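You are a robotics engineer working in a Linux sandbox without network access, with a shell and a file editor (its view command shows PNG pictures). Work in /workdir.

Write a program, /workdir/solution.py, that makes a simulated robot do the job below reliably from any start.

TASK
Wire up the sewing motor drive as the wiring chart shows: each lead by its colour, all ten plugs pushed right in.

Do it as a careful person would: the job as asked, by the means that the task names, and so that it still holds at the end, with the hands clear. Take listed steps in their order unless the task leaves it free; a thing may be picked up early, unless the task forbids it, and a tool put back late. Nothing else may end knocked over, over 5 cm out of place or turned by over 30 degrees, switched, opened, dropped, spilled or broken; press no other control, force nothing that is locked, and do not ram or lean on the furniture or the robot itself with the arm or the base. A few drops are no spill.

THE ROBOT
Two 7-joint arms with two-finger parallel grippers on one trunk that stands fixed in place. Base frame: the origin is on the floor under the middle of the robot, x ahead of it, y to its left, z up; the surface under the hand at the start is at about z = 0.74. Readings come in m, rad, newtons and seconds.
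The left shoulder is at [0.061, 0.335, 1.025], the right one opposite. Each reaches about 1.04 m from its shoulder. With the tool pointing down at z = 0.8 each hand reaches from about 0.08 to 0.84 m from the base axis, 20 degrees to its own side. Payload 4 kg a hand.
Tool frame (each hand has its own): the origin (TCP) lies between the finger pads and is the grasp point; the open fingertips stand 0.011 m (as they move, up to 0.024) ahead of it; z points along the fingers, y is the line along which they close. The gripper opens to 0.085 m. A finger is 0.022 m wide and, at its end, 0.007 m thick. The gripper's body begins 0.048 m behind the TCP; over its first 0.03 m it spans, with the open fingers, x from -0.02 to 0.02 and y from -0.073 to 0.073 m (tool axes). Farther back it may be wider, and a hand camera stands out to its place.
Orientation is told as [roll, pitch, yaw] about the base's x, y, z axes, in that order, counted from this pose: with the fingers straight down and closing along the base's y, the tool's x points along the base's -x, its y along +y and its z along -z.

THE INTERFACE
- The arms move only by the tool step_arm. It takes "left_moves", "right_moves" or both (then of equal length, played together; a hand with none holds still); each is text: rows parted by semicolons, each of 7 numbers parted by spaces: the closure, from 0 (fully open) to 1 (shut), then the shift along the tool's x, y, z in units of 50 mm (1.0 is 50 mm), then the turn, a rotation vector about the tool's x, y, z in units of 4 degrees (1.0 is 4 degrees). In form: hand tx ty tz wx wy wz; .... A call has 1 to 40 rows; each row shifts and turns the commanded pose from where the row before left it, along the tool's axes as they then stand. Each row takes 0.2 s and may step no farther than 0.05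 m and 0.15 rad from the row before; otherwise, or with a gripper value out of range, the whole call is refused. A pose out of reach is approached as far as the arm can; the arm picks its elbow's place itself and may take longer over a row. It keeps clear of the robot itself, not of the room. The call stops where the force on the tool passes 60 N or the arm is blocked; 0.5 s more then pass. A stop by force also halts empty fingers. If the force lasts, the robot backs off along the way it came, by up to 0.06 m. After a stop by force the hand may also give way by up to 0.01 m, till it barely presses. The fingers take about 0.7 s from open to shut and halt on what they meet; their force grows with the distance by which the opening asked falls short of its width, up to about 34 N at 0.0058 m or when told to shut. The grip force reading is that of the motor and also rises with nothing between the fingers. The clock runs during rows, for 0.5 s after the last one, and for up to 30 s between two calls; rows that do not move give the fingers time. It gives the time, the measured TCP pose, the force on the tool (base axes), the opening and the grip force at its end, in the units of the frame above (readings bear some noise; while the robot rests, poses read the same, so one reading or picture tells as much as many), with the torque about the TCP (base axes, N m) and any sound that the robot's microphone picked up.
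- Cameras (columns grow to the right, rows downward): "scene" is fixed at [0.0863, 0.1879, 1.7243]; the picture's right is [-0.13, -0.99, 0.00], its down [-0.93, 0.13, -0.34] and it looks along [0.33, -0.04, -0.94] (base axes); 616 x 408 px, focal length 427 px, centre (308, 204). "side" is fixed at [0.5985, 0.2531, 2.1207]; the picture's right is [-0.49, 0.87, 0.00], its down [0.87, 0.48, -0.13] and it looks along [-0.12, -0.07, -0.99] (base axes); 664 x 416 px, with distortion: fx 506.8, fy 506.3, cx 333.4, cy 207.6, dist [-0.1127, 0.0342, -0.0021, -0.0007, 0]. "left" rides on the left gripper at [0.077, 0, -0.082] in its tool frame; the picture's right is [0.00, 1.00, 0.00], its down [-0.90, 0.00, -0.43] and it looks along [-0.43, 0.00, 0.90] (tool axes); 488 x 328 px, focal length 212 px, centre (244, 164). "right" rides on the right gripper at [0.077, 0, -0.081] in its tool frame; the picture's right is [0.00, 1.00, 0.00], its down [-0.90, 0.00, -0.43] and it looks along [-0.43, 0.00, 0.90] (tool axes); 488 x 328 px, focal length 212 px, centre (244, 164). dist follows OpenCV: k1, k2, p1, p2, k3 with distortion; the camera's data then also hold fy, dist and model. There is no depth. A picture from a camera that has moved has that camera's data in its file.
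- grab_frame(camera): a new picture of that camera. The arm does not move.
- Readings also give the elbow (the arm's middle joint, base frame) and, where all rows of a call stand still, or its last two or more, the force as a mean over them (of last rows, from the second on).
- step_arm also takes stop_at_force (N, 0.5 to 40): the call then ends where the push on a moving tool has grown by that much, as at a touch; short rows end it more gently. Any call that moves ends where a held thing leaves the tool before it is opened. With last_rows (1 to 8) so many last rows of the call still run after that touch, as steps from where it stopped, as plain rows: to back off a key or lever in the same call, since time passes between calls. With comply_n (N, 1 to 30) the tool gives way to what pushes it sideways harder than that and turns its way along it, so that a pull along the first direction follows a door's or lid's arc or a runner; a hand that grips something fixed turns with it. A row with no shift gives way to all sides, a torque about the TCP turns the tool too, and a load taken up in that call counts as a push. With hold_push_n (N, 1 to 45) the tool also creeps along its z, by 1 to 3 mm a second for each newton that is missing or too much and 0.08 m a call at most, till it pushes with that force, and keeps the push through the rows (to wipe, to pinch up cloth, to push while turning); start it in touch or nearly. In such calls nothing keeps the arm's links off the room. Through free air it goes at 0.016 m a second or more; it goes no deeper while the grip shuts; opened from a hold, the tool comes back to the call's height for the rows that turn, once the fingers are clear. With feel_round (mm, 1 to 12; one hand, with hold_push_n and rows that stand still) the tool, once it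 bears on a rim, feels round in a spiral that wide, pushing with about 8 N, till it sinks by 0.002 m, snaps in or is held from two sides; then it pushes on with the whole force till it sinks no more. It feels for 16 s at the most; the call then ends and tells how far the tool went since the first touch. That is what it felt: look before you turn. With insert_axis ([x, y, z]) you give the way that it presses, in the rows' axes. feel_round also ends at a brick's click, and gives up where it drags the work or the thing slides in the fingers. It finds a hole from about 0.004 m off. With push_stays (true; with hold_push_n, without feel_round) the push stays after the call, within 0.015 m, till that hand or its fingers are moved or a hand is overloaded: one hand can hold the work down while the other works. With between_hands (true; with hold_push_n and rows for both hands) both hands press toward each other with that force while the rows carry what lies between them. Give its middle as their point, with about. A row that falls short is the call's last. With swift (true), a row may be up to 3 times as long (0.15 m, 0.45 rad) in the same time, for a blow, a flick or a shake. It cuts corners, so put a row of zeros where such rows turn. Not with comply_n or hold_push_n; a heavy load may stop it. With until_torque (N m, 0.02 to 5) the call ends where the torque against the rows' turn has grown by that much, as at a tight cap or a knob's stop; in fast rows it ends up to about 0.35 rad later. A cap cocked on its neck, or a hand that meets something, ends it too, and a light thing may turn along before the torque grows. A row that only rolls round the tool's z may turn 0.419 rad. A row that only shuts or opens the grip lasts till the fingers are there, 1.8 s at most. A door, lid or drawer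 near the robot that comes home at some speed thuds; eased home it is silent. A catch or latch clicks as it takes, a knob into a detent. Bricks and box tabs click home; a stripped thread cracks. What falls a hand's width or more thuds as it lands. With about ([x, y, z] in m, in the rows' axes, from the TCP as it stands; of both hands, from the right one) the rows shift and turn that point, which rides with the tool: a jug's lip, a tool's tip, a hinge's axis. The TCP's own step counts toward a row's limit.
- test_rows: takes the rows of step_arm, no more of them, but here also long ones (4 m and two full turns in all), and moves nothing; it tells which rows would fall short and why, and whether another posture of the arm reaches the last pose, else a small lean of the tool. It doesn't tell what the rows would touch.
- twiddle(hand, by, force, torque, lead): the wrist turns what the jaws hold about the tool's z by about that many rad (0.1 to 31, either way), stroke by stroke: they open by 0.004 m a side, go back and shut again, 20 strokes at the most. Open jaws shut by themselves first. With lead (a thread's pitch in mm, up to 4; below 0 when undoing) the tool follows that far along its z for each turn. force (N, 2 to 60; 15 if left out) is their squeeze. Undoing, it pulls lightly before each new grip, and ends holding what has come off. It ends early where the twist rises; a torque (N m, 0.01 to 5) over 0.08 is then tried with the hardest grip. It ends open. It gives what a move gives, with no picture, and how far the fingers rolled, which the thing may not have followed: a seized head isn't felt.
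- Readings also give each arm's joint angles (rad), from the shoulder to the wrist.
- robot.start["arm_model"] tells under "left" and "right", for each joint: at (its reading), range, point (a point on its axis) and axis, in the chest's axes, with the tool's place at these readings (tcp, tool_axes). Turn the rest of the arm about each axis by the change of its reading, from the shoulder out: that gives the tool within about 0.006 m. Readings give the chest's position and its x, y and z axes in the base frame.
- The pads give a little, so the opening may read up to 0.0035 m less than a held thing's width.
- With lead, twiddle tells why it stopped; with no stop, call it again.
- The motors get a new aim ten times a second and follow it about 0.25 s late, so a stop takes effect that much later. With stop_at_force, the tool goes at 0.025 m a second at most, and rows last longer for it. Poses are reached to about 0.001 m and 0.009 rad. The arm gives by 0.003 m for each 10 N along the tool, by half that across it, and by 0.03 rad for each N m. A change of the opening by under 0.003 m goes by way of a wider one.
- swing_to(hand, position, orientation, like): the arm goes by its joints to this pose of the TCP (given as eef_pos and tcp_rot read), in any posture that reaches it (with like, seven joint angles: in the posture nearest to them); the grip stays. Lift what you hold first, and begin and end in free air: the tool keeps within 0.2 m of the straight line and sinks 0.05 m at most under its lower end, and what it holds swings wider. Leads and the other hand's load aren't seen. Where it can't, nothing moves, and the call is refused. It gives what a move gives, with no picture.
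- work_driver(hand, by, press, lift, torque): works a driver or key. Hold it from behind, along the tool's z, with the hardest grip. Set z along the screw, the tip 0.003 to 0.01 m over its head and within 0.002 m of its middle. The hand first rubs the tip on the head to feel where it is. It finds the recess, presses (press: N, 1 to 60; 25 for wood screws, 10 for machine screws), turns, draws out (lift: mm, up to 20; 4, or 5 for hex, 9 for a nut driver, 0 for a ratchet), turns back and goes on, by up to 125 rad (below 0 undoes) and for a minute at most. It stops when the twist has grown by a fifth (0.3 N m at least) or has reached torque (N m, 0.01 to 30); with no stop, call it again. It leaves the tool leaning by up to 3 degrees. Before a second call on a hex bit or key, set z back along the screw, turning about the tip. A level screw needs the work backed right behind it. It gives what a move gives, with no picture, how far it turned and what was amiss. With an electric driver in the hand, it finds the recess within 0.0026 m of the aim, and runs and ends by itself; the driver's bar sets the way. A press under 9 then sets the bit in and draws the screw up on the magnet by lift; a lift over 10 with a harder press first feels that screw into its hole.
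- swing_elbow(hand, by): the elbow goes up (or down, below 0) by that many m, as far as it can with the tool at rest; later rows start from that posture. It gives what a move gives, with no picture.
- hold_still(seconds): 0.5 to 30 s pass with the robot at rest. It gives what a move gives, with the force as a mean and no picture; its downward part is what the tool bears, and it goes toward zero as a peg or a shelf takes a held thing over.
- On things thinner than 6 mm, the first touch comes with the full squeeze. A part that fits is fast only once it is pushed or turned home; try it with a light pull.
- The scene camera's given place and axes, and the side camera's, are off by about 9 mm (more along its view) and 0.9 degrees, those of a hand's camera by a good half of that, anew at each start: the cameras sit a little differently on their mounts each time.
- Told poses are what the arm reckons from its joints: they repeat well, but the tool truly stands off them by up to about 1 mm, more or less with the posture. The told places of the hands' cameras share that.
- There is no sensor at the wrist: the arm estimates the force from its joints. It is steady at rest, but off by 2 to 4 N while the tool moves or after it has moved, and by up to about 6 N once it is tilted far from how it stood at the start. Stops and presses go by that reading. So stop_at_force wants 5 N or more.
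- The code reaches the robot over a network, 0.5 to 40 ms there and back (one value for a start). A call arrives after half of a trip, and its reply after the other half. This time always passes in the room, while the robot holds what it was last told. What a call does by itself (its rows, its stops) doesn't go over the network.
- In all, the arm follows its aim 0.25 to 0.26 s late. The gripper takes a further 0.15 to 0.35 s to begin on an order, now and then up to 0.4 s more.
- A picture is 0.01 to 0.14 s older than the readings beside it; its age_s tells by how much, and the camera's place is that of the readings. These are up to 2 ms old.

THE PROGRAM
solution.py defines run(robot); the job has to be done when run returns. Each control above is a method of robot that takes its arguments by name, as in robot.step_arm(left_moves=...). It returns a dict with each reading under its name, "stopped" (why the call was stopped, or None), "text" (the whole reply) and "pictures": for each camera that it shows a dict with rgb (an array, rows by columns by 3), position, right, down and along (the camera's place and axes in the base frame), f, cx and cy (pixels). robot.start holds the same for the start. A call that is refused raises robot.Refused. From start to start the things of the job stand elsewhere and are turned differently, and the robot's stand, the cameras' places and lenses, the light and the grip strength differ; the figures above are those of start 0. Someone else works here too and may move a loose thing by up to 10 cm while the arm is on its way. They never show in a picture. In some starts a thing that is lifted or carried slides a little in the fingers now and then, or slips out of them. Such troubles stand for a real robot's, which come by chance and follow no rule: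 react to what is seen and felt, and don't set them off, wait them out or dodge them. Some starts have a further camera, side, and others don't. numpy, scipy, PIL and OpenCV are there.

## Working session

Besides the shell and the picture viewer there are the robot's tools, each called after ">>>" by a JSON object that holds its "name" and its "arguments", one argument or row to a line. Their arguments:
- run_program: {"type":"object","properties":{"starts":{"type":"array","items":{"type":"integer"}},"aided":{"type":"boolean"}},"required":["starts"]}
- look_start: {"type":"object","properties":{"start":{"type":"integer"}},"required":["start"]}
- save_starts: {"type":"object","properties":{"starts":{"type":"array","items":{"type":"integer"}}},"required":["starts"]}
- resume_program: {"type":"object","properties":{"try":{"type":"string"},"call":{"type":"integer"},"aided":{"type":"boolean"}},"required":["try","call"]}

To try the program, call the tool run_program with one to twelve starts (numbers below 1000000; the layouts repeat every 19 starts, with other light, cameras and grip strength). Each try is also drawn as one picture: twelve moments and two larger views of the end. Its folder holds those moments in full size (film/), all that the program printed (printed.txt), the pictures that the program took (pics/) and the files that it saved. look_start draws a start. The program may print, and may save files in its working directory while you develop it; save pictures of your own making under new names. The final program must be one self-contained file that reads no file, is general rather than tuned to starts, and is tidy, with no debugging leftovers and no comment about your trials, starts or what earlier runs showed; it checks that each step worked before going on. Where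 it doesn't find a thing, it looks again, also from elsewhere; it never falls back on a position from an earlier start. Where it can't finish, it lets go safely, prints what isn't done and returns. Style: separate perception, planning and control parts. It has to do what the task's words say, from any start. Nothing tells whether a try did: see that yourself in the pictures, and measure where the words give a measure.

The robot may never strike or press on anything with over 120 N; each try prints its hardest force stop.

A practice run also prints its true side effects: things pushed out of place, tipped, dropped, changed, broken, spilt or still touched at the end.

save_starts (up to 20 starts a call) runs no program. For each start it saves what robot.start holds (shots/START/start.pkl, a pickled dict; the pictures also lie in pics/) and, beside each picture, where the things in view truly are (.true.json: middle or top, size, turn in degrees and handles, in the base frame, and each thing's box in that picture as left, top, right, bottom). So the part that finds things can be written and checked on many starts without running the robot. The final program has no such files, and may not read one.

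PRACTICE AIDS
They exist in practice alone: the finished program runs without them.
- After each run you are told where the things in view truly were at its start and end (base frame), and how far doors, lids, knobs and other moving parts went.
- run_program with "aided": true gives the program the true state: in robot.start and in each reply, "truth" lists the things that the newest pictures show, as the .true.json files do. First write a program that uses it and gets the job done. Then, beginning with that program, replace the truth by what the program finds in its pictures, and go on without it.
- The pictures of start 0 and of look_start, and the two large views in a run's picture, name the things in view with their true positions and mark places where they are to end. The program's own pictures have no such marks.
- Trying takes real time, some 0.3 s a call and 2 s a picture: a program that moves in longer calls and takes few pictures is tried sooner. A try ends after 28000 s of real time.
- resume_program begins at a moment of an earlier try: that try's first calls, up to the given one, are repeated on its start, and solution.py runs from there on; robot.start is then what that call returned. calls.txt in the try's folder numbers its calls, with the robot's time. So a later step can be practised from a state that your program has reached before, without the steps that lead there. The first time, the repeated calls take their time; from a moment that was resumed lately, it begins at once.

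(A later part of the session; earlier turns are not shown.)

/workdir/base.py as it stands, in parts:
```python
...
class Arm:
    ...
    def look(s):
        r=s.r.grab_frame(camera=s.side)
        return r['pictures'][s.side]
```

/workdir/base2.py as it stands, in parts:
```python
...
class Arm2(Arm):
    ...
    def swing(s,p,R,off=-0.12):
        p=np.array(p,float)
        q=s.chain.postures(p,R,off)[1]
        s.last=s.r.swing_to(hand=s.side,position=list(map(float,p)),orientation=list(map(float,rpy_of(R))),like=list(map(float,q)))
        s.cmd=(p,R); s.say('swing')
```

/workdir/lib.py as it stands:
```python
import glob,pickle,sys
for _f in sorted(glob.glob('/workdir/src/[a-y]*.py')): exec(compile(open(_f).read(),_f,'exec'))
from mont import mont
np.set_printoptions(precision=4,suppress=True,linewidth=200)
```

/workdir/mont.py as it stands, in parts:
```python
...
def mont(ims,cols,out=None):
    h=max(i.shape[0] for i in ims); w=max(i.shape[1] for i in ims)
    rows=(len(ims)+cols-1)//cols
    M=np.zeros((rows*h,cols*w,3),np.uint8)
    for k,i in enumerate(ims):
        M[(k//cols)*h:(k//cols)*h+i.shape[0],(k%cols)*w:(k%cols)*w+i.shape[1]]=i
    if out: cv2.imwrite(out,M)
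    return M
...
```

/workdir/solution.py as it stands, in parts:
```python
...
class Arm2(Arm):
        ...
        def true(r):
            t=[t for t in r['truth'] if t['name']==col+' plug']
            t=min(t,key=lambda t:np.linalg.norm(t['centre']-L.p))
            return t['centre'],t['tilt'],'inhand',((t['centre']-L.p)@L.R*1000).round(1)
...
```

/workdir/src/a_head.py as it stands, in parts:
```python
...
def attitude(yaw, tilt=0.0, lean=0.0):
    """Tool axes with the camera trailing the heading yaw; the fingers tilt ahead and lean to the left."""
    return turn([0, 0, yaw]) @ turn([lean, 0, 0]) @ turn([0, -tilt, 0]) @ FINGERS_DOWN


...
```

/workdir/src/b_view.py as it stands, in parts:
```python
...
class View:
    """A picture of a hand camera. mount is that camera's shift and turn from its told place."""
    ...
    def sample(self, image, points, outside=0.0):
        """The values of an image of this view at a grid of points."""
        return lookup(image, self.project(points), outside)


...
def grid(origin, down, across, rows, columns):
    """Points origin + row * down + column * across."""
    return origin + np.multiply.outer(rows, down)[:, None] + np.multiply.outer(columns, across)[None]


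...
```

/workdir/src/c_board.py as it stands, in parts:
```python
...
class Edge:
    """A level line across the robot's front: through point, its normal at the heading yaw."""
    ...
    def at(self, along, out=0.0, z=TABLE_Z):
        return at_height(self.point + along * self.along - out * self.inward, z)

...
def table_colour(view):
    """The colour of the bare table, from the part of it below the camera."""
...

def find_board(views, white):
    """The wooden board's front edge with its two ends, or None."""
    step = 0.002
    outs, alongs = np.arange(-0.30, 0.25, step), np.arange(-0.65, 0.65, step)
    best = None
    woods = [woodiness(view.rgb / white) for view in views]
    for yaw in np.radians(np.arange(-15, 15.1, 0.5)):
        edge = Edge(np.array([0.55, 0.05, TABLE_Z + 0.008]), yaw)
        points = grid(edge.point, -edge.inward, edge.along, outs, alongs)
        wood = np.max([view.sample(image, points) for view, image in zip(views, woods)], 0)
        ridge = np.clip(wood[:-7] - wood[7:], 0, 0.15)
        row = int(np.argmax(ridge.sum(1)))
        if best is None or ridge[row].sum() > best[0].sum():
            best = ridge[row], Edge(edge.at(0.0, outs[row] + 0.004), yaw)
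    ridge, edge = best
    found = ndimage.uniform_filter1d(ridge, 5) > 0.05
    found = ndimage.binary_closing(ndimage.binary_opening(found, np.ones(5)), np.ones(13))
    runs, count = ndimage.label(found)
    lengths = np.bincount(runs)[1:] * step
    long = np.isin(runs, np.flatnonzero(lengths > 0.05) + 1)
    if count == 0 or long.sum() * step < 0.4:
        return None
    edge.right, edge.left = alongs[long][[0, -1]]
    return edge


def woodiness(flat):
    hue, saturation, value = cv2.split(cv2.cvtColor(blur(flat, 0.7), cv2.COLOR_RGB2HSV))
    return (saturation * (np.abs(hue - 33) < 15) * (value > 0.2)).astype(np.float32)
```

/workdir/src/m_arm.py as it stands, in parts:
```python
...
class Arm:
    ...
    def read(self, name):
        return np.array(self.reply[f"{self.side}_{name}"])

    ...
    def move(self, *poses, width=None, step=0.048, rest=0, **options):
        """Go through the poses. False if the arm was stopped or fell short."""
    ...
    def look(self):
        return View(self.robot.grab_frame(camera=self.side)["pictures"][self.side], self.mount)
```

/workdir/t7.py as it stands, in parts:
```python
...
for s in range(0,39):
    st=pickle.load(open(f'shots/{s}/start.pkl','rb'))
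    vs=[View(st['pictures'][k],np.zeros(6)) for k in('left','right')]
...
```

View /workdir/start0/pics/000_scene.png

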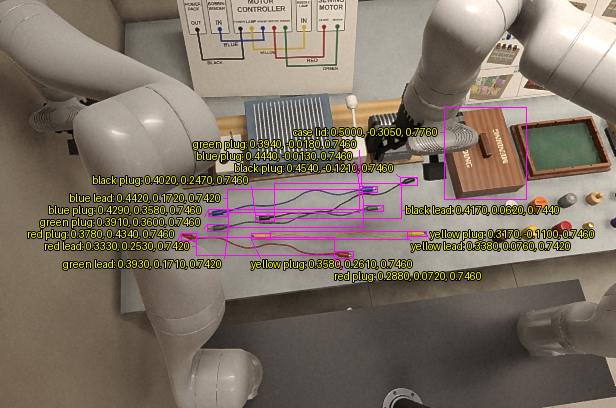

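```bash
cd /workdir && ls view runs/002_start0 runs/002_start0/pics runs/004_start0/pics shots/0 shots/0/pics; cat shots/0/pics/000_scene.true.json | head -c 2500
```

```text
runs/002_start0:
calls.txt
film
film.png
log.pkl
pics
printed.txt
solution.py

runs/002_start0/pics:
000_left.json
000_left.png
000_right.json
000_right.png
000_scene.json
000_scene.png
000_side.json
000_side.png
004_left.json
004_left.png
006_left.json
006_left.png
008_left.json
008_left.png
011_left.json
011_left.png
013_left.json
013_left.png
015_left.json
015_left.png
017_left.json
017_left.png
020_left.json
020_left.png
022_left.json
022_left.png
024_left.json
024_left.png
027_left.json
027_left.png
029_left.json
029_left.png

runs/004_start0/pics:
000_left.json
000_left.png
000_right.json
000_right.png
000_scene.json
000_scene.png
000_side.json
000_side.png
007_left.json
007_left.png
010_left.json
010_left.png
012_left.json
012_left.png
014_left.json
014_left.png
018_left.json
018_left.png
020_left.json
020_left.png
023_left.json
023_left.png
026_left.json
026_left.png
030_left.json
030_left.png
033_left.json
033_left.png
034_left.json
034_left.png
037_left.json
037_left.png
040_left.json
040_left.png

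shots/0:
pics
start.pkl

shots/0/pics:
000_left.json
000_left.png
000_left.true.json
000_right.json
000_right.png
000_right.true.json
000_scene.json
000_scene.png
000_scene.true.json
000_side.json
000_side.png
000_side.true.json

view:
a.png
b.png
{"time_s": 0.0, "things": [{"name": "black lead", "centre": [0.417, 0.062, 0.744], "corners": [[0.402, 0.226, 0.746], [0.449, -0.1, 0.746], [0.449, -0.1, 0.746], [0.402, 0.226, 0.746]], "top_z": 0.746, "box": [274, 183, 401, 218]}, {"name": "black plug", "centre": [0.402, 0.247, 0.746], "size": [0.013, 0.013, 0.046], "yaw": -2.0, "tilt": 90, "foot_top_z": [0.739, 0.754], "box": [255, 215, 274, 221]}, {"name": "black plug", "centre": [0.454, -0.121, 0.746], "size": [0.013, 0.013, 0.046], "yaw": -166.0, "tilt": 90, "foot_top_z": [0.739, 0.754], "box": [400, 177, 417, 185]}, {"name": "yellow lead", "centre": [0.338, 0.076, 0.742], "corners": [[0.32, -0.089, 0.746], [0.32, -0.089, 0.746], [0.356, 0.241, 0.746], [0.356, 0.241, 0.746]], "top_z": 0.746, "box": [270, 231, 407, 239]}, {"name": "yellow plug", "centre": [0.358, 0.261, 0.746], "size": [0.013, 0.013, 0.046], "yaw": 178.0, "tilt": 90, "foot_top_z": [0.74, 0.753], "box": [251, 233, 270, 239]}, {"name": "yellow plug", "centre": [0.317, -0.11, 0.746], "size": [0.013, 0.013, 0.046], "yaw": 180.0, "tilt": 90, "foot_top_z": [0.74, 0.753], "box": [407, 231, 426, 236]}, {"name": "blue lead", "centre": [0.442, 0.172, 0.742], "corners": [[0.43, 0.338, 0.746], [0.445, 0.007, 0.746], [0.445, 0.007, 0.746], [0.43, 0.338, 0.746]], "top_z": 0.746, "box": [227, 189, 359, 212]}, {"name": "blue plug", "centre": [0.429, 0.358, 0.746], "size": [0.013, 0.013, 0.046], "yaw": -173.0, "tilt": 90, "foot_top_z": [0.74, 0.753], "box": [208, 209, 227, 216]}, {"name": "blue plug", "centre": [0.444, -0.013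, 0.746], "size": [0.013, 0.013, 0.046], "yaw": -162.0, "tilt": 90, "foot_top_z": [0.74, 0.753], "box": [359, 186, 377, 192]}, {"name": "red lead", "centre": [0.333, 0.253, 0.742], "corners": [[0.293, 0.092, 0.746], [0.293, 0.092, 0.746], [0.373, 0.414, 0.746], [0.373, 0.414, 0.746]], "top_z": 0.746, "box": [196, 237, 334, 255]}, {"name": "red plug", "centre": [0.378, 0.434, 0.746], "size": [0.013, 0.013, 0.046], "yaw": 171.0, "tilt": 90, "foot_top_z": [0.74, 0.753], "box": [181, 233, 196, 240]}, {"name": "red plug", "centre": [0.288, 0.072, 0.746], "size": [0.013, 0.013, 0.046], "yaw": 172.0, "tilt": 90, "foot_top_z": [0.74, 0.753], "box": [334, 251, 353, 258]}, {"name": "green lead", "centre": [0.393, 0.171, 0.742], "corners": [[0.391, 0.337, 0.746], [0.394, 0.005, 0.746], [0.394, 0.005, 0.746], [0.391, 0.337, 0.746]], "top_z": 0.746, "box": [228, 209, 363, 227]}, {"name": "green plug", "centre": [0.391, 0.36, 0.746], "size": [0.
```

```bash
cd /workdir && python3 - <<'E'
from lib import *
ims=[]
for s in range(19):
    st=pickle.load(open(f'shots/{s}/start.pkl','rb'))
    p=st['pictures']['scene']
    v=View(p,np.zeros(6))
    pts=grid(np.array([0.85,0.6,0.745]),np.array([-1.,0,0]),np.array([0,-1.,0]),np.arange(0,0.65,0.002),np.arange(0,1.0,0.002))
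    im=v.sample(v.rgb,pts).astype(np.uint8)
    cv2.putText(im,str(s),(5,20),0,0.7,(255,0,0),2)
    ims.append(im)
mont(ims[:9],3,'view/lay_a.png'); mont(ims[9:],3,'view/lay_b.png')
E
cat mont.py
```

```text
import sys,cv2,numpy as np
def mont(ims,cols,out=None):
    h=max(i.shape[0] for i in ims); w=max(i.shape[1] for i in ims)
    rows=(len(ims)+cols-1)//cols
    M=np.zeros((rows*h,cols*w,3),np.uint8)
    for k,i in enumerate(ims):
        M[(k//cols)*h:(k//cols)*h+i.shape[0],(k%cols)*w:(k%cols)*w+i.shape[1]]=i
    if out: cv2.imwrite(out,M)
    return M
if __name__=='__main__':
    out=sys.argv[1]; cols=int(sys.argv[2]); sc=float(sys.argv[3])
    ims=[]
    for f in sys.argv[4:]:
        i=cv2.imread(f); i=cv2.resize(i,None,fx=sc,fy=sc,interpolation=cv2.INTER_CUBIC)
        cv2.putText(i,f[-28:],(3,12),0,0.4,(0,255,255),1)
        ims.append(i)
    mont(ims,cols,out)
```

View /workdir/view/lay_a.png

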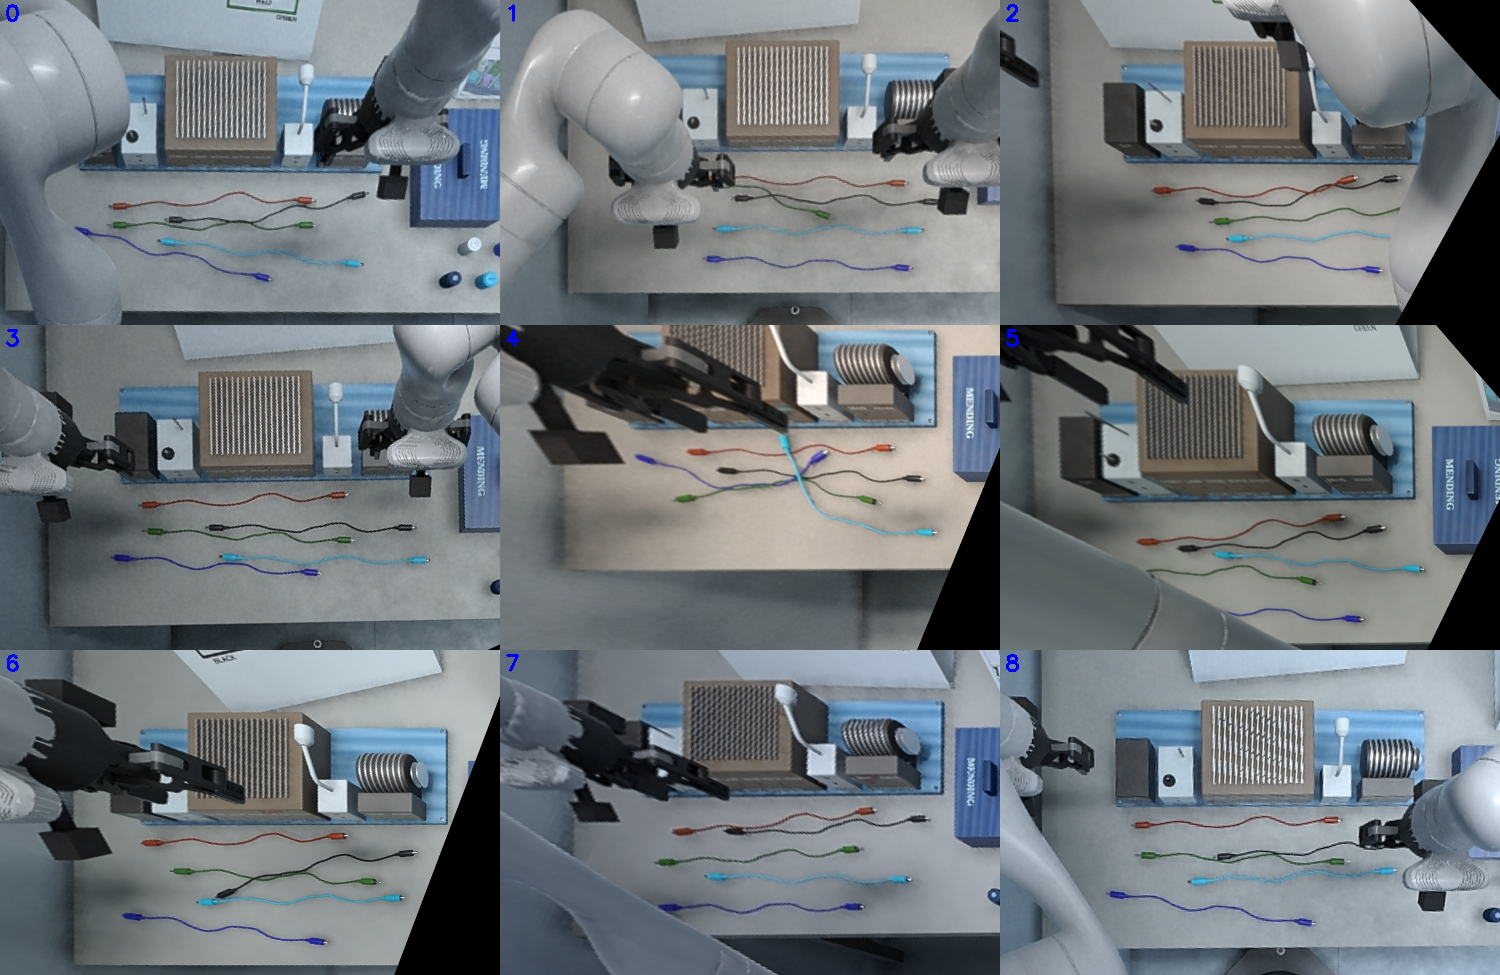

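View /workdir/view/lay_b.png

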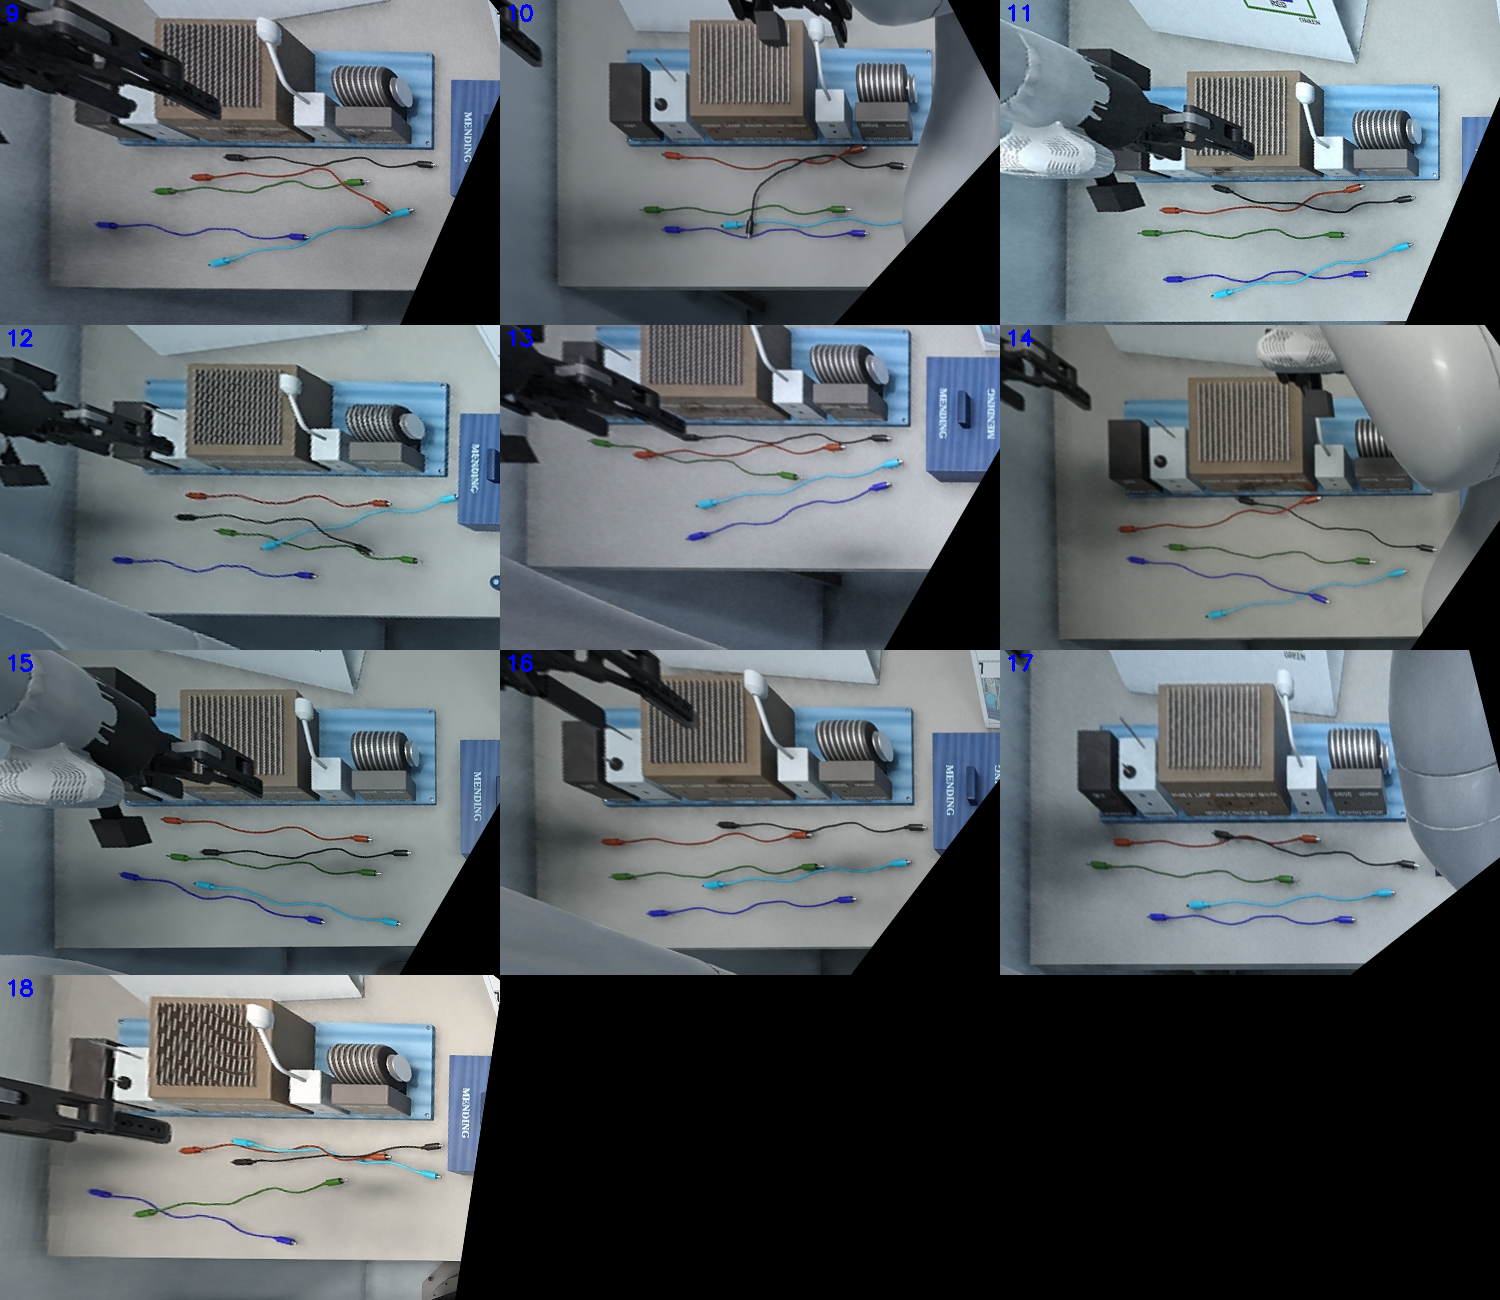

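```bash
cd /workdir && python3 mont.py view/a.png 3 1 runs/002_start0/pics/0[0-9][1-9]_left.png runs/002_start0/pics/020_left.png; python3 mont.py view/b.png 3 1 $(ls runs/004_start0/pics/0*_left.png | tail -12); grep -v "^ " runs/002_start0/printed.txt | cut -c1-150 | head -40
```

```text
right go [ 0.35 -0.3   1.05] -> [ 0.351  -0.2994  1.0505] rot err [-0.004  0.    -0.002] None [1.2, 0.2, 0.1] [0.339, -0.031, 0.229, 1.876, 0.01, 1.29
time_s: 2.9
left_eef_pos: [0.5125, 0.5052, 1.0215]
left_tcp_rot: [0.0, 0.0, 0.0]
left_ft_force: [0.7, -0.4, 0.3]
left_wrist_torque: [0.07, 0.06, 0.06]
left_gripper_width: 0.0852
left_grip_force: 0.2
left_joint angles: [0.136, 0.524, 0.848, 1.389, -0.391, 1.4, -2.433]
left_elbow: [0.274, 0.3081, 1.387]
right_eef_pos: [0.351, -0.2994, 1.0505]
right_tcp_rot: [-0.004, 0.0, -0.002]
right_ft_force: [1.2, 0.2, 0.1]
right_wrist_torque: [0.03, 0.21, 0.07]
right_gripper_width: 0.0852
right_grip_force: 0.0
right_joint angles: [0.339, -0.031, 0.229, 1.876, 0.01, 1.297, 3.026]
right_elbow: [0.0509, -0.339, 1.445]
right joints allow a turn about the tool's z of: [6.109, 0.0]
chest position: [-0.0, -0.0001, 1.0247]
chest axes: [[1.0, 0.0, 0.0], [0.0, 1.0, 0.0], [0.0, 0.0, 1.0]]
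left go [0.35 0.15 1.  ] -> [0.3493 0.1494 1.0004] rot err [ 0.002 -0.002  0.   ] None [0.3, 2.5, 0.9] [1.7, 0.48, 1.632, 1.901, -0.496, 1.304, -3.061
taken
dict_keys(['stopped', 'text', 'taken', 'truth', 'pictures'])
left go [0.43 0.33 0.84] -> [0.4235 0.3158 0.853 ] rot err [-0.0045  0.043  -0.0003] None [-2.9, -1.0, 1.7] [0.812, 0.41, 0.988, 2.531, -1.852, 0.382,
left go [0.43 0.22 0.84] -> [0.4299 0.2196 0.8395] rot err [0.007  0.003  0.0018] None [1.1, 0.1, 1.2] [1.126, 0.506, 0.887, 2.487, -2.267, 0.25, -1.3
left go [0.43 0.12 0.84] -> [0.4305 0.1214 0.8406] rot err [-0.0061 -0.004  -0.0054] None [-2.2, 1.1, 2.8] [1.255, 0.518, 0.677, 2.323, -2.363, 0.002,
left go [0.43 0.02 0.84] -> [0.4295 0.019  0.8399] rot err [0.0035 0.001  0.0059] None [0.6, 0.2, -0.3] [1.246, 0.578, 0.407, 2.061, -2.485, -0.297, -
left go [ 0.43 -0.05  0.84] -> [ 0.4308 -0.0503  0.8397] rot err [ 0.0026  0.001  -0.0036] None [-0.6, 2.6, 2.2] [1.241, 0.649, 0.297, 1.864, -2.552, 
left go [0.45 0.15 0.8 ] -> [0.4492 0.1494 0.7994] rot err [-0.0026  0.003  -0.0004] None [1.0, -0.9, -0.1] [1.197, 0.693, 0.78, 2.354, -2.344, 0.248,
left go [0.45 0.15 0.79] -> [0.4505 0.1496 0.7897] rot err [-0.003 -0.002 -0.   ] None [-2.2, -1.6, 0.6] [0.077, 0.726, -0.527, 1.888, -2.583, -0.675,
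left go [0.42 0.35 0.79] -> [0.4193 0.3511 0.7904] rot err [-0.005 -0.005 -0.004] None [-1.5, 1.5, 0.6] [-0.466, 0.637, -0.559, 2.122, -2.501, -0.548,
left go [0.39 0.35 0.79] -> [0.3909 0.3496 0.7907] rot err [0.007  0.004  0.0072] None [-0.1, 0.5, 1.4] [-0.29, 0.55, -0.314, 2.211, -2.733, -0.436, -
left go [0.38 0.43 0.78] -> [0.3791 0.4298 0.78  ] rot err [-0.     -0.002  -0.0048] None [-1.9, 1.7, 1.0] [-0.546, 0.585, -0.325, 2.213, -2.679, -0.4
left go [0.38 0.43 0.88] -> [0.3808 0.4299 0.8797] rot err [0.005 0.002 0.002] None [0.6, 2.3, 0.2] [-1.035, 0.515, -1.007, 2.087, -2.55, -0.853, -0.3
```

View /workdir/view/a.png

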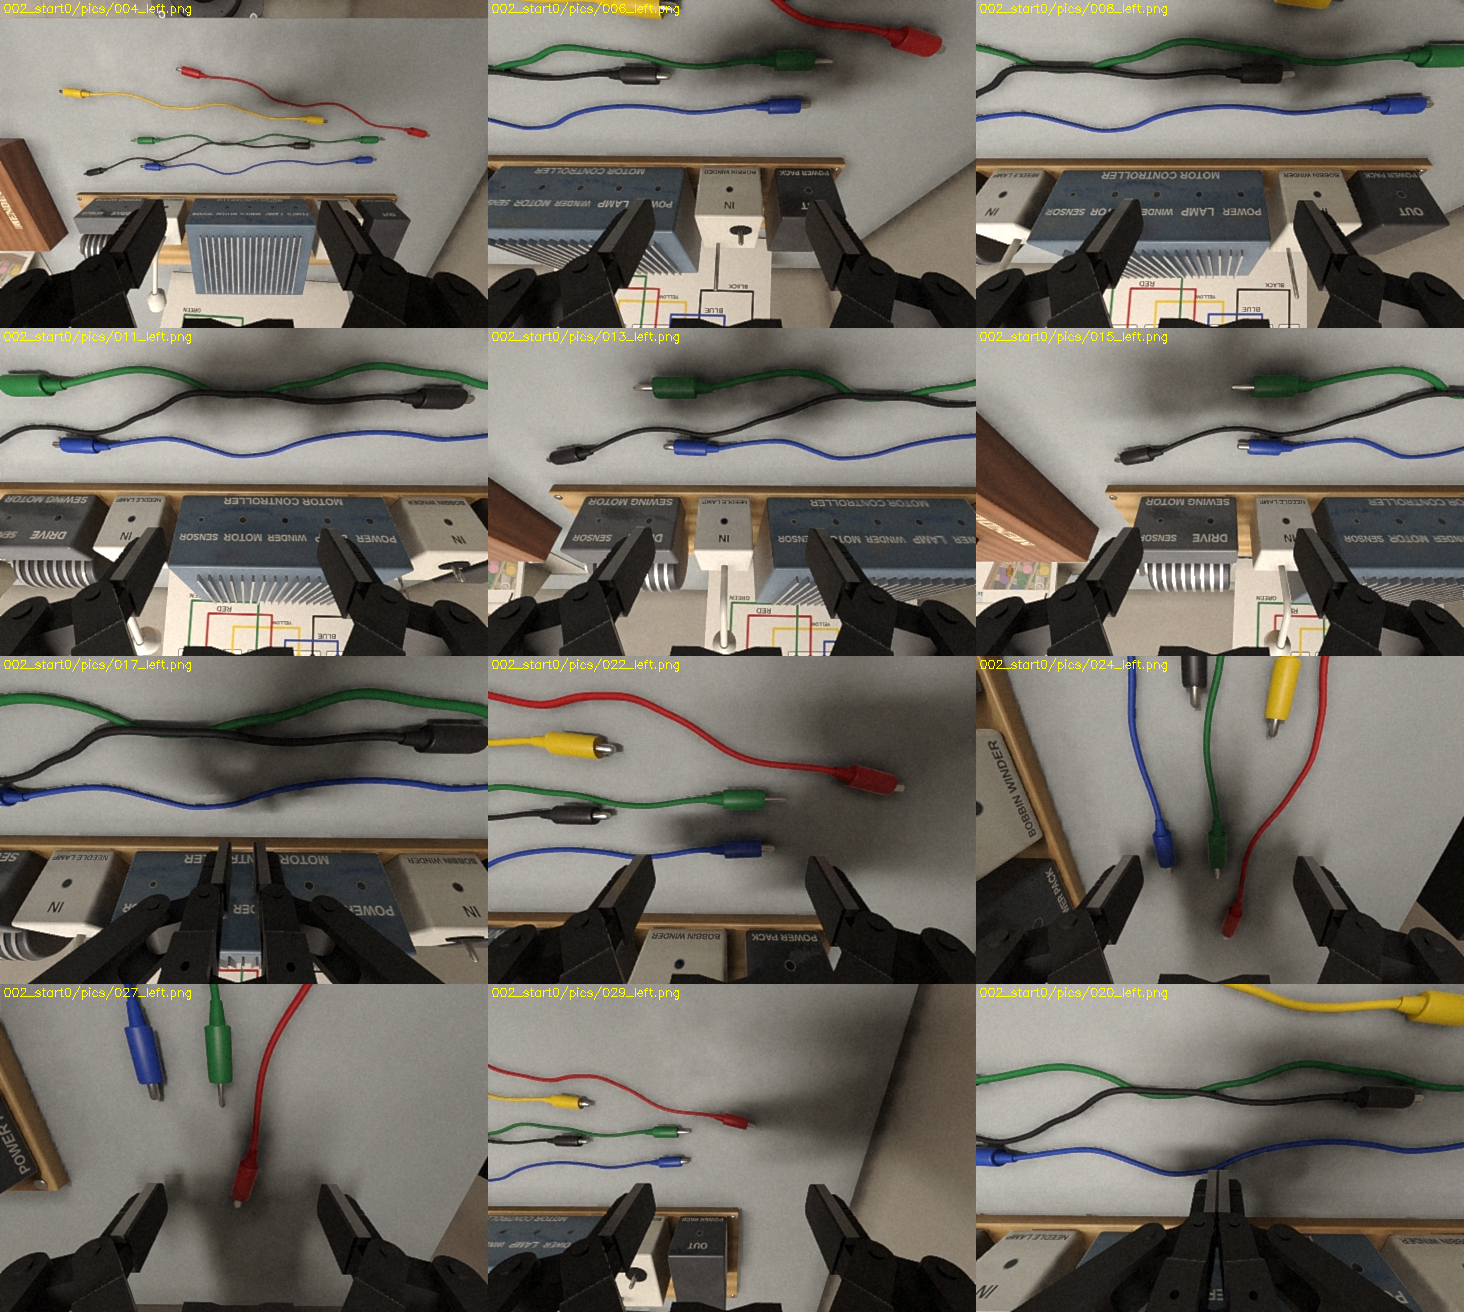

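View /workdir/view/b.png

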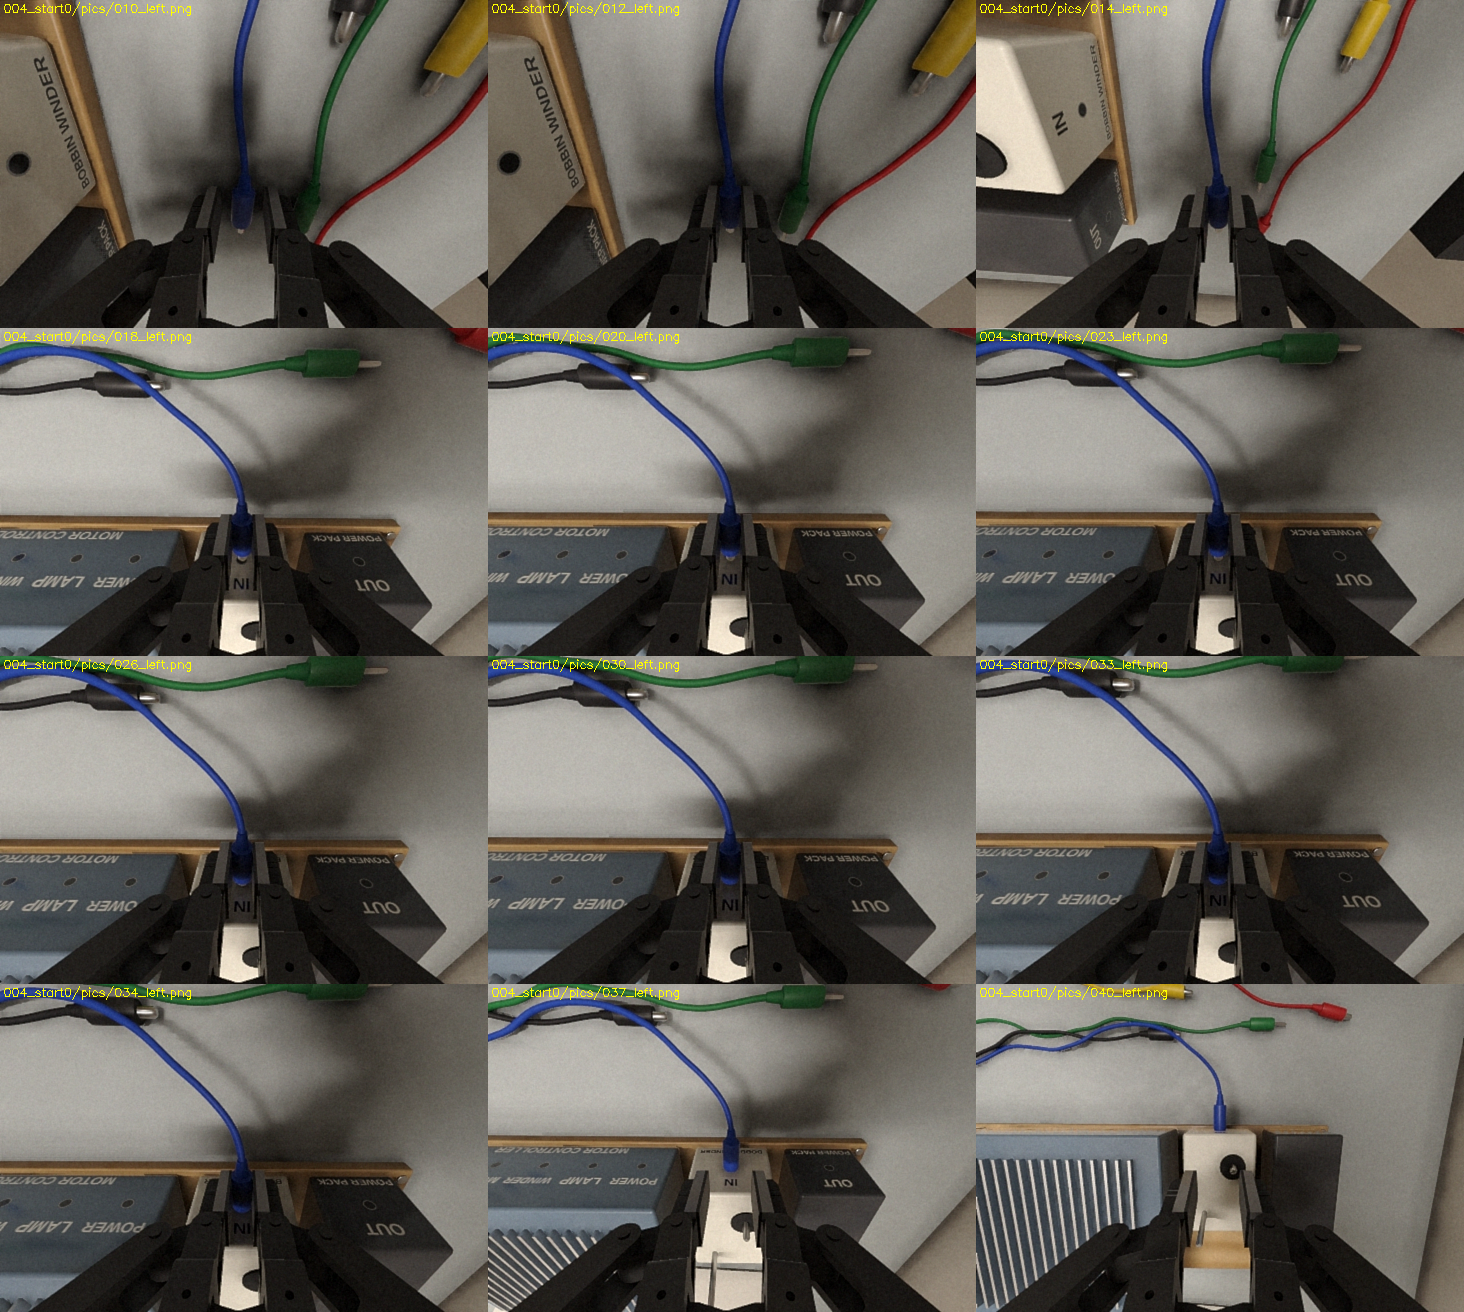

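```bash
cd /workdir && cat > tr.py <<'E'
import json,numpy as np
def plugs(truth,col):
    lead=[t for t in truth if t['name']==col+' lead']
    out=[]
    for t in truth:
        if t['name']==col+' plug':
            c=np.array(t['centre']); a=np.radians(t['yaw']+90); d=np.array([np.cos(a),np.sin(a),0])
            if lead:
                k=min(lead[0]['corners'],key=lambda q:np.linalg.norm(c-q))
                if d@(c-k)<0: d=-d
            out.append((c,d,t))
    return sorted(out,key=lambda q:-q[0][1])
def start_truth(s):
    T={}
    for cam in ('scene','side','left','right'):
        for t in json.load(open(f'/workdir/shots/{s}/pics/000_{cam}.true.json'))['things']:
            T[(t['name'],tuple(t['centre']))]=t
    return list(T.values())
E
python3 - <<'E'
from lib import *
from tr import *
for s in range(19):
    st=pickle.load(open(f'shots/{s}/start.pkl','rb'))
    T=start_truth(s)
    lid=[t for t in T if t['name']=='case lid']
    vs=[View(st['pictures'][k],np.zeros(6)) for k in('left','right')]
    e=find_board(vs,table_colour(vs[1]))
    f=round((e.at(0.1)[0]+0.008-0.005)/0.05)*0.05+0.005
    print(s,'face %.3f left %.2f'%(f,e.at(e.left)[1]),'L',np.round(st['left_eef_pos'],2),'R',np.round(st['right_eef_pos'],2),np.round(st['left_tcp_rot'],1),np.round(st['right_tcp_rot'],1),'lid',lid[0]['centre'][:2] if lid else None)
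    print('    ',' | '.join(c[:3]+' '+' '.join('%d,%d,%d'%((f-p[0])*1000,p[1]*1000,np.degrees(np.arctan2(d[1],d[0]))) for p,d,t in plugs(T,c)) for c in COLOURS))
print(sorted({t['name'] for t in T}))
E
```

```text
0 face 0.505 left 0.45 L [0.51 0.51 1.02] R [ 0.38 -0.02  1.09] [0. 0. 0.] [-0. -0. -0.] lid [0.5, -0.305]
     bla 102,247,88 50,-121,-76 | blu 76,358,97 61,-13,-72 | yel 147,261,88 188,-110,-90 | red 127,434,81 217,72,-98 | gre 113,360,95 110,-18,-82
1 face 0.555 left 0.35 L [0.41 0.2  1.09] R [ 0.45 -0.11  1.11] [-0. -0.  0.] [ 0.  0. -0.] lid None
     bla 98,139,76 106,-234,-94 | blu 59,204,96 69,-169,-85 | yel 158,174,94 163,-199,-85 | red 218,195,93 236,-178,-87 | gre 47,342,88 131,-24,-100
2 face 0.505 left 0.34 L [0.42 0.19 1.12] R [ 0.51 -0.18  1.03] [0. 0. 0.] [0. 0. 0.] lid [0.5, -0.405]
     bla 81,179,89 34,-188,-79 | blu 59,267,92 36,-103,-89 | yel 154,120,97 138,-253,-82 | red 173,221,89 215,-151,-91 | gre 120,152,99 92,-225,-79
3 face 0.555 left 0.34 L [0.48 0.25 1.04] R [ 0.51 -0.19  1.02] [0. 0. 0.] [0. 0. 0.] lid [0.55, -0.405]
     bla 95,154,94 101,-219,-84 | blu 47,286,97 34,-88,-82 | yel 154,128,88 166,-245,-84 | red 152,342,90 186,-30,-90 | gre 100,277,91 123,-100,-87
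4 face 0.355 left 0.57 L [0.5  0.22 1.04] R [ 0.5  -0.22  1.03] [ 0. -0.  0.] [0. 0. 0.] lid None
     bla -209,147,92 -193,-226,-86 | blu -247,207,96 -253,-167,-82 | yel -264,31,13 -85,-251,-89 | red -234,312,67 -236,-37,-66 | gre -154,234,101 -149,-137,-105
5 face 0.505 left 0.40 L [0.45 0.3  1.07] R [ 0.45 -0.08  1.04] [ 0. -0. -0.] [0. 0. 0.] lid [0.5, -0.355]
     bla 98,227,100 64,-142,-77 | blu 84,307,97 39,-62,-83 | yel 110,155,92 141,-217,-86 | red 207,277,90 239,-95,-89 | gre 145,366,97 163,-10,-100
6 face 0.505 left 0.35 L [0.39 0.25 1.11] R [ 0.45 -0.12  1.08] [0. 0. 0.] [ 0. -0.  0.] lid [0.5, -0.405]
     bla 142,173,99 62,-189,-87 | blu 39,321,97 27,-52,-82 | yel 158,209,96 150,-164,-81 | red 187,360,88 237,-10,-91 | gre 97,261,93 118,-115,-87
7 face 0.605 left 0.35 L [0.42 0.18 1.11] R [ 0.44 -0.14  1.06] [-0.  0.  0.] [0. 0. 0.] lid None
     bla 77,150,92 55,-223,-79 | blu 76,255,102 38,-117,-75 | yel 169,186,93 178,-188,-86 | red 230,280,95 232,-93,-85 | gre 138,290,98 116,-87,-80
8 face 0.555 left 0.36 L [0.55 0.36 1.02] R [ 0.44 -0.15  1.08] [0. 0. 0.] [-0.  0.  0.] lid [0.55, -0.405]
     bla 104,129,99 77,-244,-79 | blu 41,290,96 32,-84,-82 | yel 152,178,97 134,-195,-81 | red 179,339,86 235,-30,-93 | gre 101,280,93 115,-97,-86
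9 face 0.555 left 0.34 L [0.4  0.22 1.11] R [ 0.42 -0.18  1.07] [0. 0. 0.] [ 0. -0.  0.] lid None
     bla 27,119,94 35,-255,-87 | blu 66,183,93 122,-170,-142 | yel 234,147,111 131,-212,-67 | red 163,368,93 182,-5,-87 | gre 95,257,98 73,-120,-101
10 face 0.555 left 0.34 L [0.42 0.19 1.13] R [ 0.53 -0.13  1.02] [-0. -0.  0.] [0. 0. 0.] lid [0.55, -0.405]
     bla 170,94,84 45,-199,-94 | blu 25,250,72 13,-119,-102 | yel 164,132,12 154,-241,-83 | red 173,251,96 180,-122,-85 | gre 133,294,95 132,-84,-83
11 face 0.505 left 0.35 L [0.51 0.33 1.06] R [ 0.45 -0.09  1.07] [ 0. -0.  0.] [0. 0. 0.] lid [0.5, -0.405]
     bla 19,166,74 41,-201,-82 | blu 62,269,88 20,-100,-74 | yel 228,164,105 137,-197,-74 | red 200,261,96 191,-112,-80 | gre 106,312,94 111,-66,-84
12 face 0.555 left 0.35 L [0.46 0.28 1.09] R [ 0.45 -0.11  1.11] [0. 0. 0.] [ 0.  0. -0.] lid None
     bla 92,255,93 153,-107,-100 | blu 49,234,93 60,-139,-85 | yel 147,81,97 49,-279,-87 | red 181,381,91 207,9,-88 | gre 121,173,85 174,-201,-91
13 face 0.655 left 0.39 L [0.39 0.24 1.1 ] R [ 0.44 -0.12  1.11] [ 0.  0. -0.] [0. 0. 0.] lid None
     bla 31,211,96 29,-162,-83 | blu 65,300,84 47,-73,-100 | yel 162,177,108 79,-187,-71 | red 225,196,111 124,-164,-69 | gre 42,387,85 104,14,-91
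14 face 0.505 left 0.34 L [0.5  0.22 1.04] R [ 0.51 -0.19  1.03] [0. 0. 0.] [0. 0. 0.] lid [0.5, -0.405]
     bla 14,102,84 110,-258,-91 | blu 68,341,91 13,-28,-93 | yel 239,166,106 160,-199,-71 | red 130,323,47 209,-43,-136 | gre 104,245,90 135,-131,-88
15 face 0.555 left 0.35 L [0.41 0.21 1.08] R [ 0.45 -0.11  1.09] [0. 0. 0.] [0. 0. 0.] lid [0.55, -0.405]
     bla 97,174,92 100,-199,-84 | blu 34,250,89 71,-122,-89 | yel 163,187,83 238,-179,-96 | red 143,334,81 233,-29,-98 | gre 106,239,86 139,-138,-88
16 face 0.555 left 0.40 L [0.49 0.31 1.07] R [ 0.45 -0.1   1.07] [ 0. -0. -0.] [0. 0. 0.] lid [0.55, -0.355]
     bla 43,149,94 50,-225,-85 | blu 75,377,96 64,4,-82 | yel 161,178,101 120,-193,-78 | red 217,289,99 192,-84,-81 | gre 144,361,98 127,-16,-83
17 face 0.505 left 0.39 L [0.47 0.27 1.04] R [ 0.45 -0.08  1.09] [0. 0. 0.] [0. 0. 0.] lid [0.5, -0.355]
     bla 34,146,136 92,-223,-93 | blu 45,347,97 40,-27,-86 | yel 170,196,98 149,-176,-79 | red 195,275,95 201,-98,-85 | gre 91,395,90 121,18,-88
18 face 0.555 left 0.34 L [0.48 0.26 1.04] R [ 0.43 -0.17  1.06] [0. 0. 0.] [0. 0. 0.] lid [0.55, -0.405]
     bla 93,100,93 57,-271,-82 | blu 72,203,99 79,-167,-104 | yel 55,101,83 113,-267,-104 | red 159,377,81 248,14,-96 | gre 198,290,119 130,-81,-74
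['black lead', 'black plug', 'blue lead', 'blue plug', 'case lid', 'green lead', 'green plug', 'red lead', 'red plug', 'yellow lead', 'yellow plug']
```

```bash
cd /workdir && mkdir -p dev old && mv t?.py base.py base2.py kin.py old/ && cat runs/002_start0/pics/004_left.json && cat > build.sh <<'E'
#!/bin/bash
# build.sh [dev files...]: src + dev overlays -> solution.py
cd /workdir
cat src/*.py "$@" > solution.py
python3 -m py_compile solution.py && wc -l solution.py
E
chmod +x build.sh
cat > dev/log.py <<'E'


import pickle as _pickle, time as _time, traceback as _tb
class _Log:
    def __init__(self, robot):
        self._r=robot; self.start=robot.start; self.Refused=robot.Refused; self.log=[]; self.n=0; self.truth={}; self.t=0
    def __getattr__(self,name):
        f=getattr(self._r,name)
        def call(**k):
            r=f(**k); self.n+=1
            self.t=r.get('time_s',self.t)
            e={a:b for a,b in r.items() if a!='pictures'}
            e['pictures']={c:{a:b for a,b in p.items() if a!='rgb'} for c,p in r.get('pictures',{}).items()}
            self.log.append((self.n,name,k,e))
            if 'truth' in r: self.truth=r['truth']
            return r
        return call
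    def save(self):
        _pickle.dump(self.log,open('log.pkl','wb'))
_print=print
def print(*a):
    _print('[%d %.1f]'%(_R.n,_R.t),*a)
def logged(job):
    def run(robot):
        global _R
        np.set_printoptions(precision=4,suppress=True,linewidth=200)
        _R=_Log(robot)
        try: job(_R)
        except Exception: _print(_tb.format_exc())
        finally: _R.save()
    return run
E
cat > dev/survey.py <<'E'

def _job(robot):
    L,R=Arm(robot,'left'),Arm(robot,'right')
    print(R.move((np.array([0.3,-0.52,1.05]),attitude(0))),R.read('elbow'))
    L.swing(np.array([0.5,0.1,1.0]),attitude(0))
    print(L.reply['stopped'],L.read('joint angles'),L.read('elbow'))
    v=L.look()
    white=table_colour(v)
    e=find_board([v],white)
    print(e,white)
    mid=(e.left+e.right)/2
    print(L.move((e.at(mid,0.02,1.0),attitude(e.yaw,0.7))),L.read('joint angles'))
    L.look()
    for a in np.linspace(e.right+0.08,e.left-0.07,6):
        print(L.move((e.at(a,0.03,0.85),attitude(e.yaw,0.43)),rest=0),L.read('joint angles'),L.read('elbow'))
        L.look()
    for a in (e.left-0.12,mid,e.right+0.10):
        print(L.move((e.at(a,0.0,0.91),attitude(e.yaw,-0.1))),L.read('joint angles'),L.read('elbow'))
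        L.look()
run=logged(_job)
E
python3 - <<'E'
import re
s=open('/workdir/src/c_board.py').read()
a=s.index('def find_board'); b=s.index('def woodiness')
s=s[:a]+'''def find_board(views, white):
    """The wooden board's front edge with its two ends, or None."""
    step = 0.002
    outs, alongs = np.arange(-0.30, 0.20, step), np.arange(-0.65, 0.65, step)
    woods = [woodiness(view.rgb / white) for view in views]
    best, best_score = None, 0.0
    for yaw in np.radians(np.arange(-15, 15.1, 0.5)):
        edge = Edge(np.array([0.55, 0.05, TABLE_Z + 0.008]), yaw)
        points = grid(edge.point, -edge.inward, edge.along, outs, alongs)
        wood = np.max([view.sample(image, points) for view, image in zip(views, woods)], 0)
        ridge = np.clip(wood[:-7] - wood[7:], 0, 0.15)
        for row in np.argsort(-ridge.sum(1))[:3]:
            run = longest_run(ndimage.uniform_filter1d(ridge[row], 3) > 0.05)
            if 0.45 < len(run) * step < 0.75 and ridge[row, run].sum() > best_score:
                best_score = ridge[row, run].sum()
                best = Edge(edge.at(0.0, outs[row] + 0.004), yaw, alongs[run[-1]], alongs[run[0]])
    return best


def longest_run(found):
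    runs, _ = ndimage.label(ndimage.binary_closing(found, np.ones(7)))
    return np.flatnonzero(found & (runs == np.argmax(np.bincount(runs, found))))


'''+s[b:]
open('/workdir/src/c_board.py','w').write(s)
E
./build.sh dev/log.py dev/survey.py
```

```text
{"position": [0.2729, 0.1502, 1.0814], "right": [0.0001, 1.0, 0.0012], "down": [0.902, -0.0006, 0.4317], "along": [0.4317, 0.0011, -0.902], "f": 211.5, "cx": 244.0, "cy": 164.0, "age_s": 0.133}357 solution.py
```

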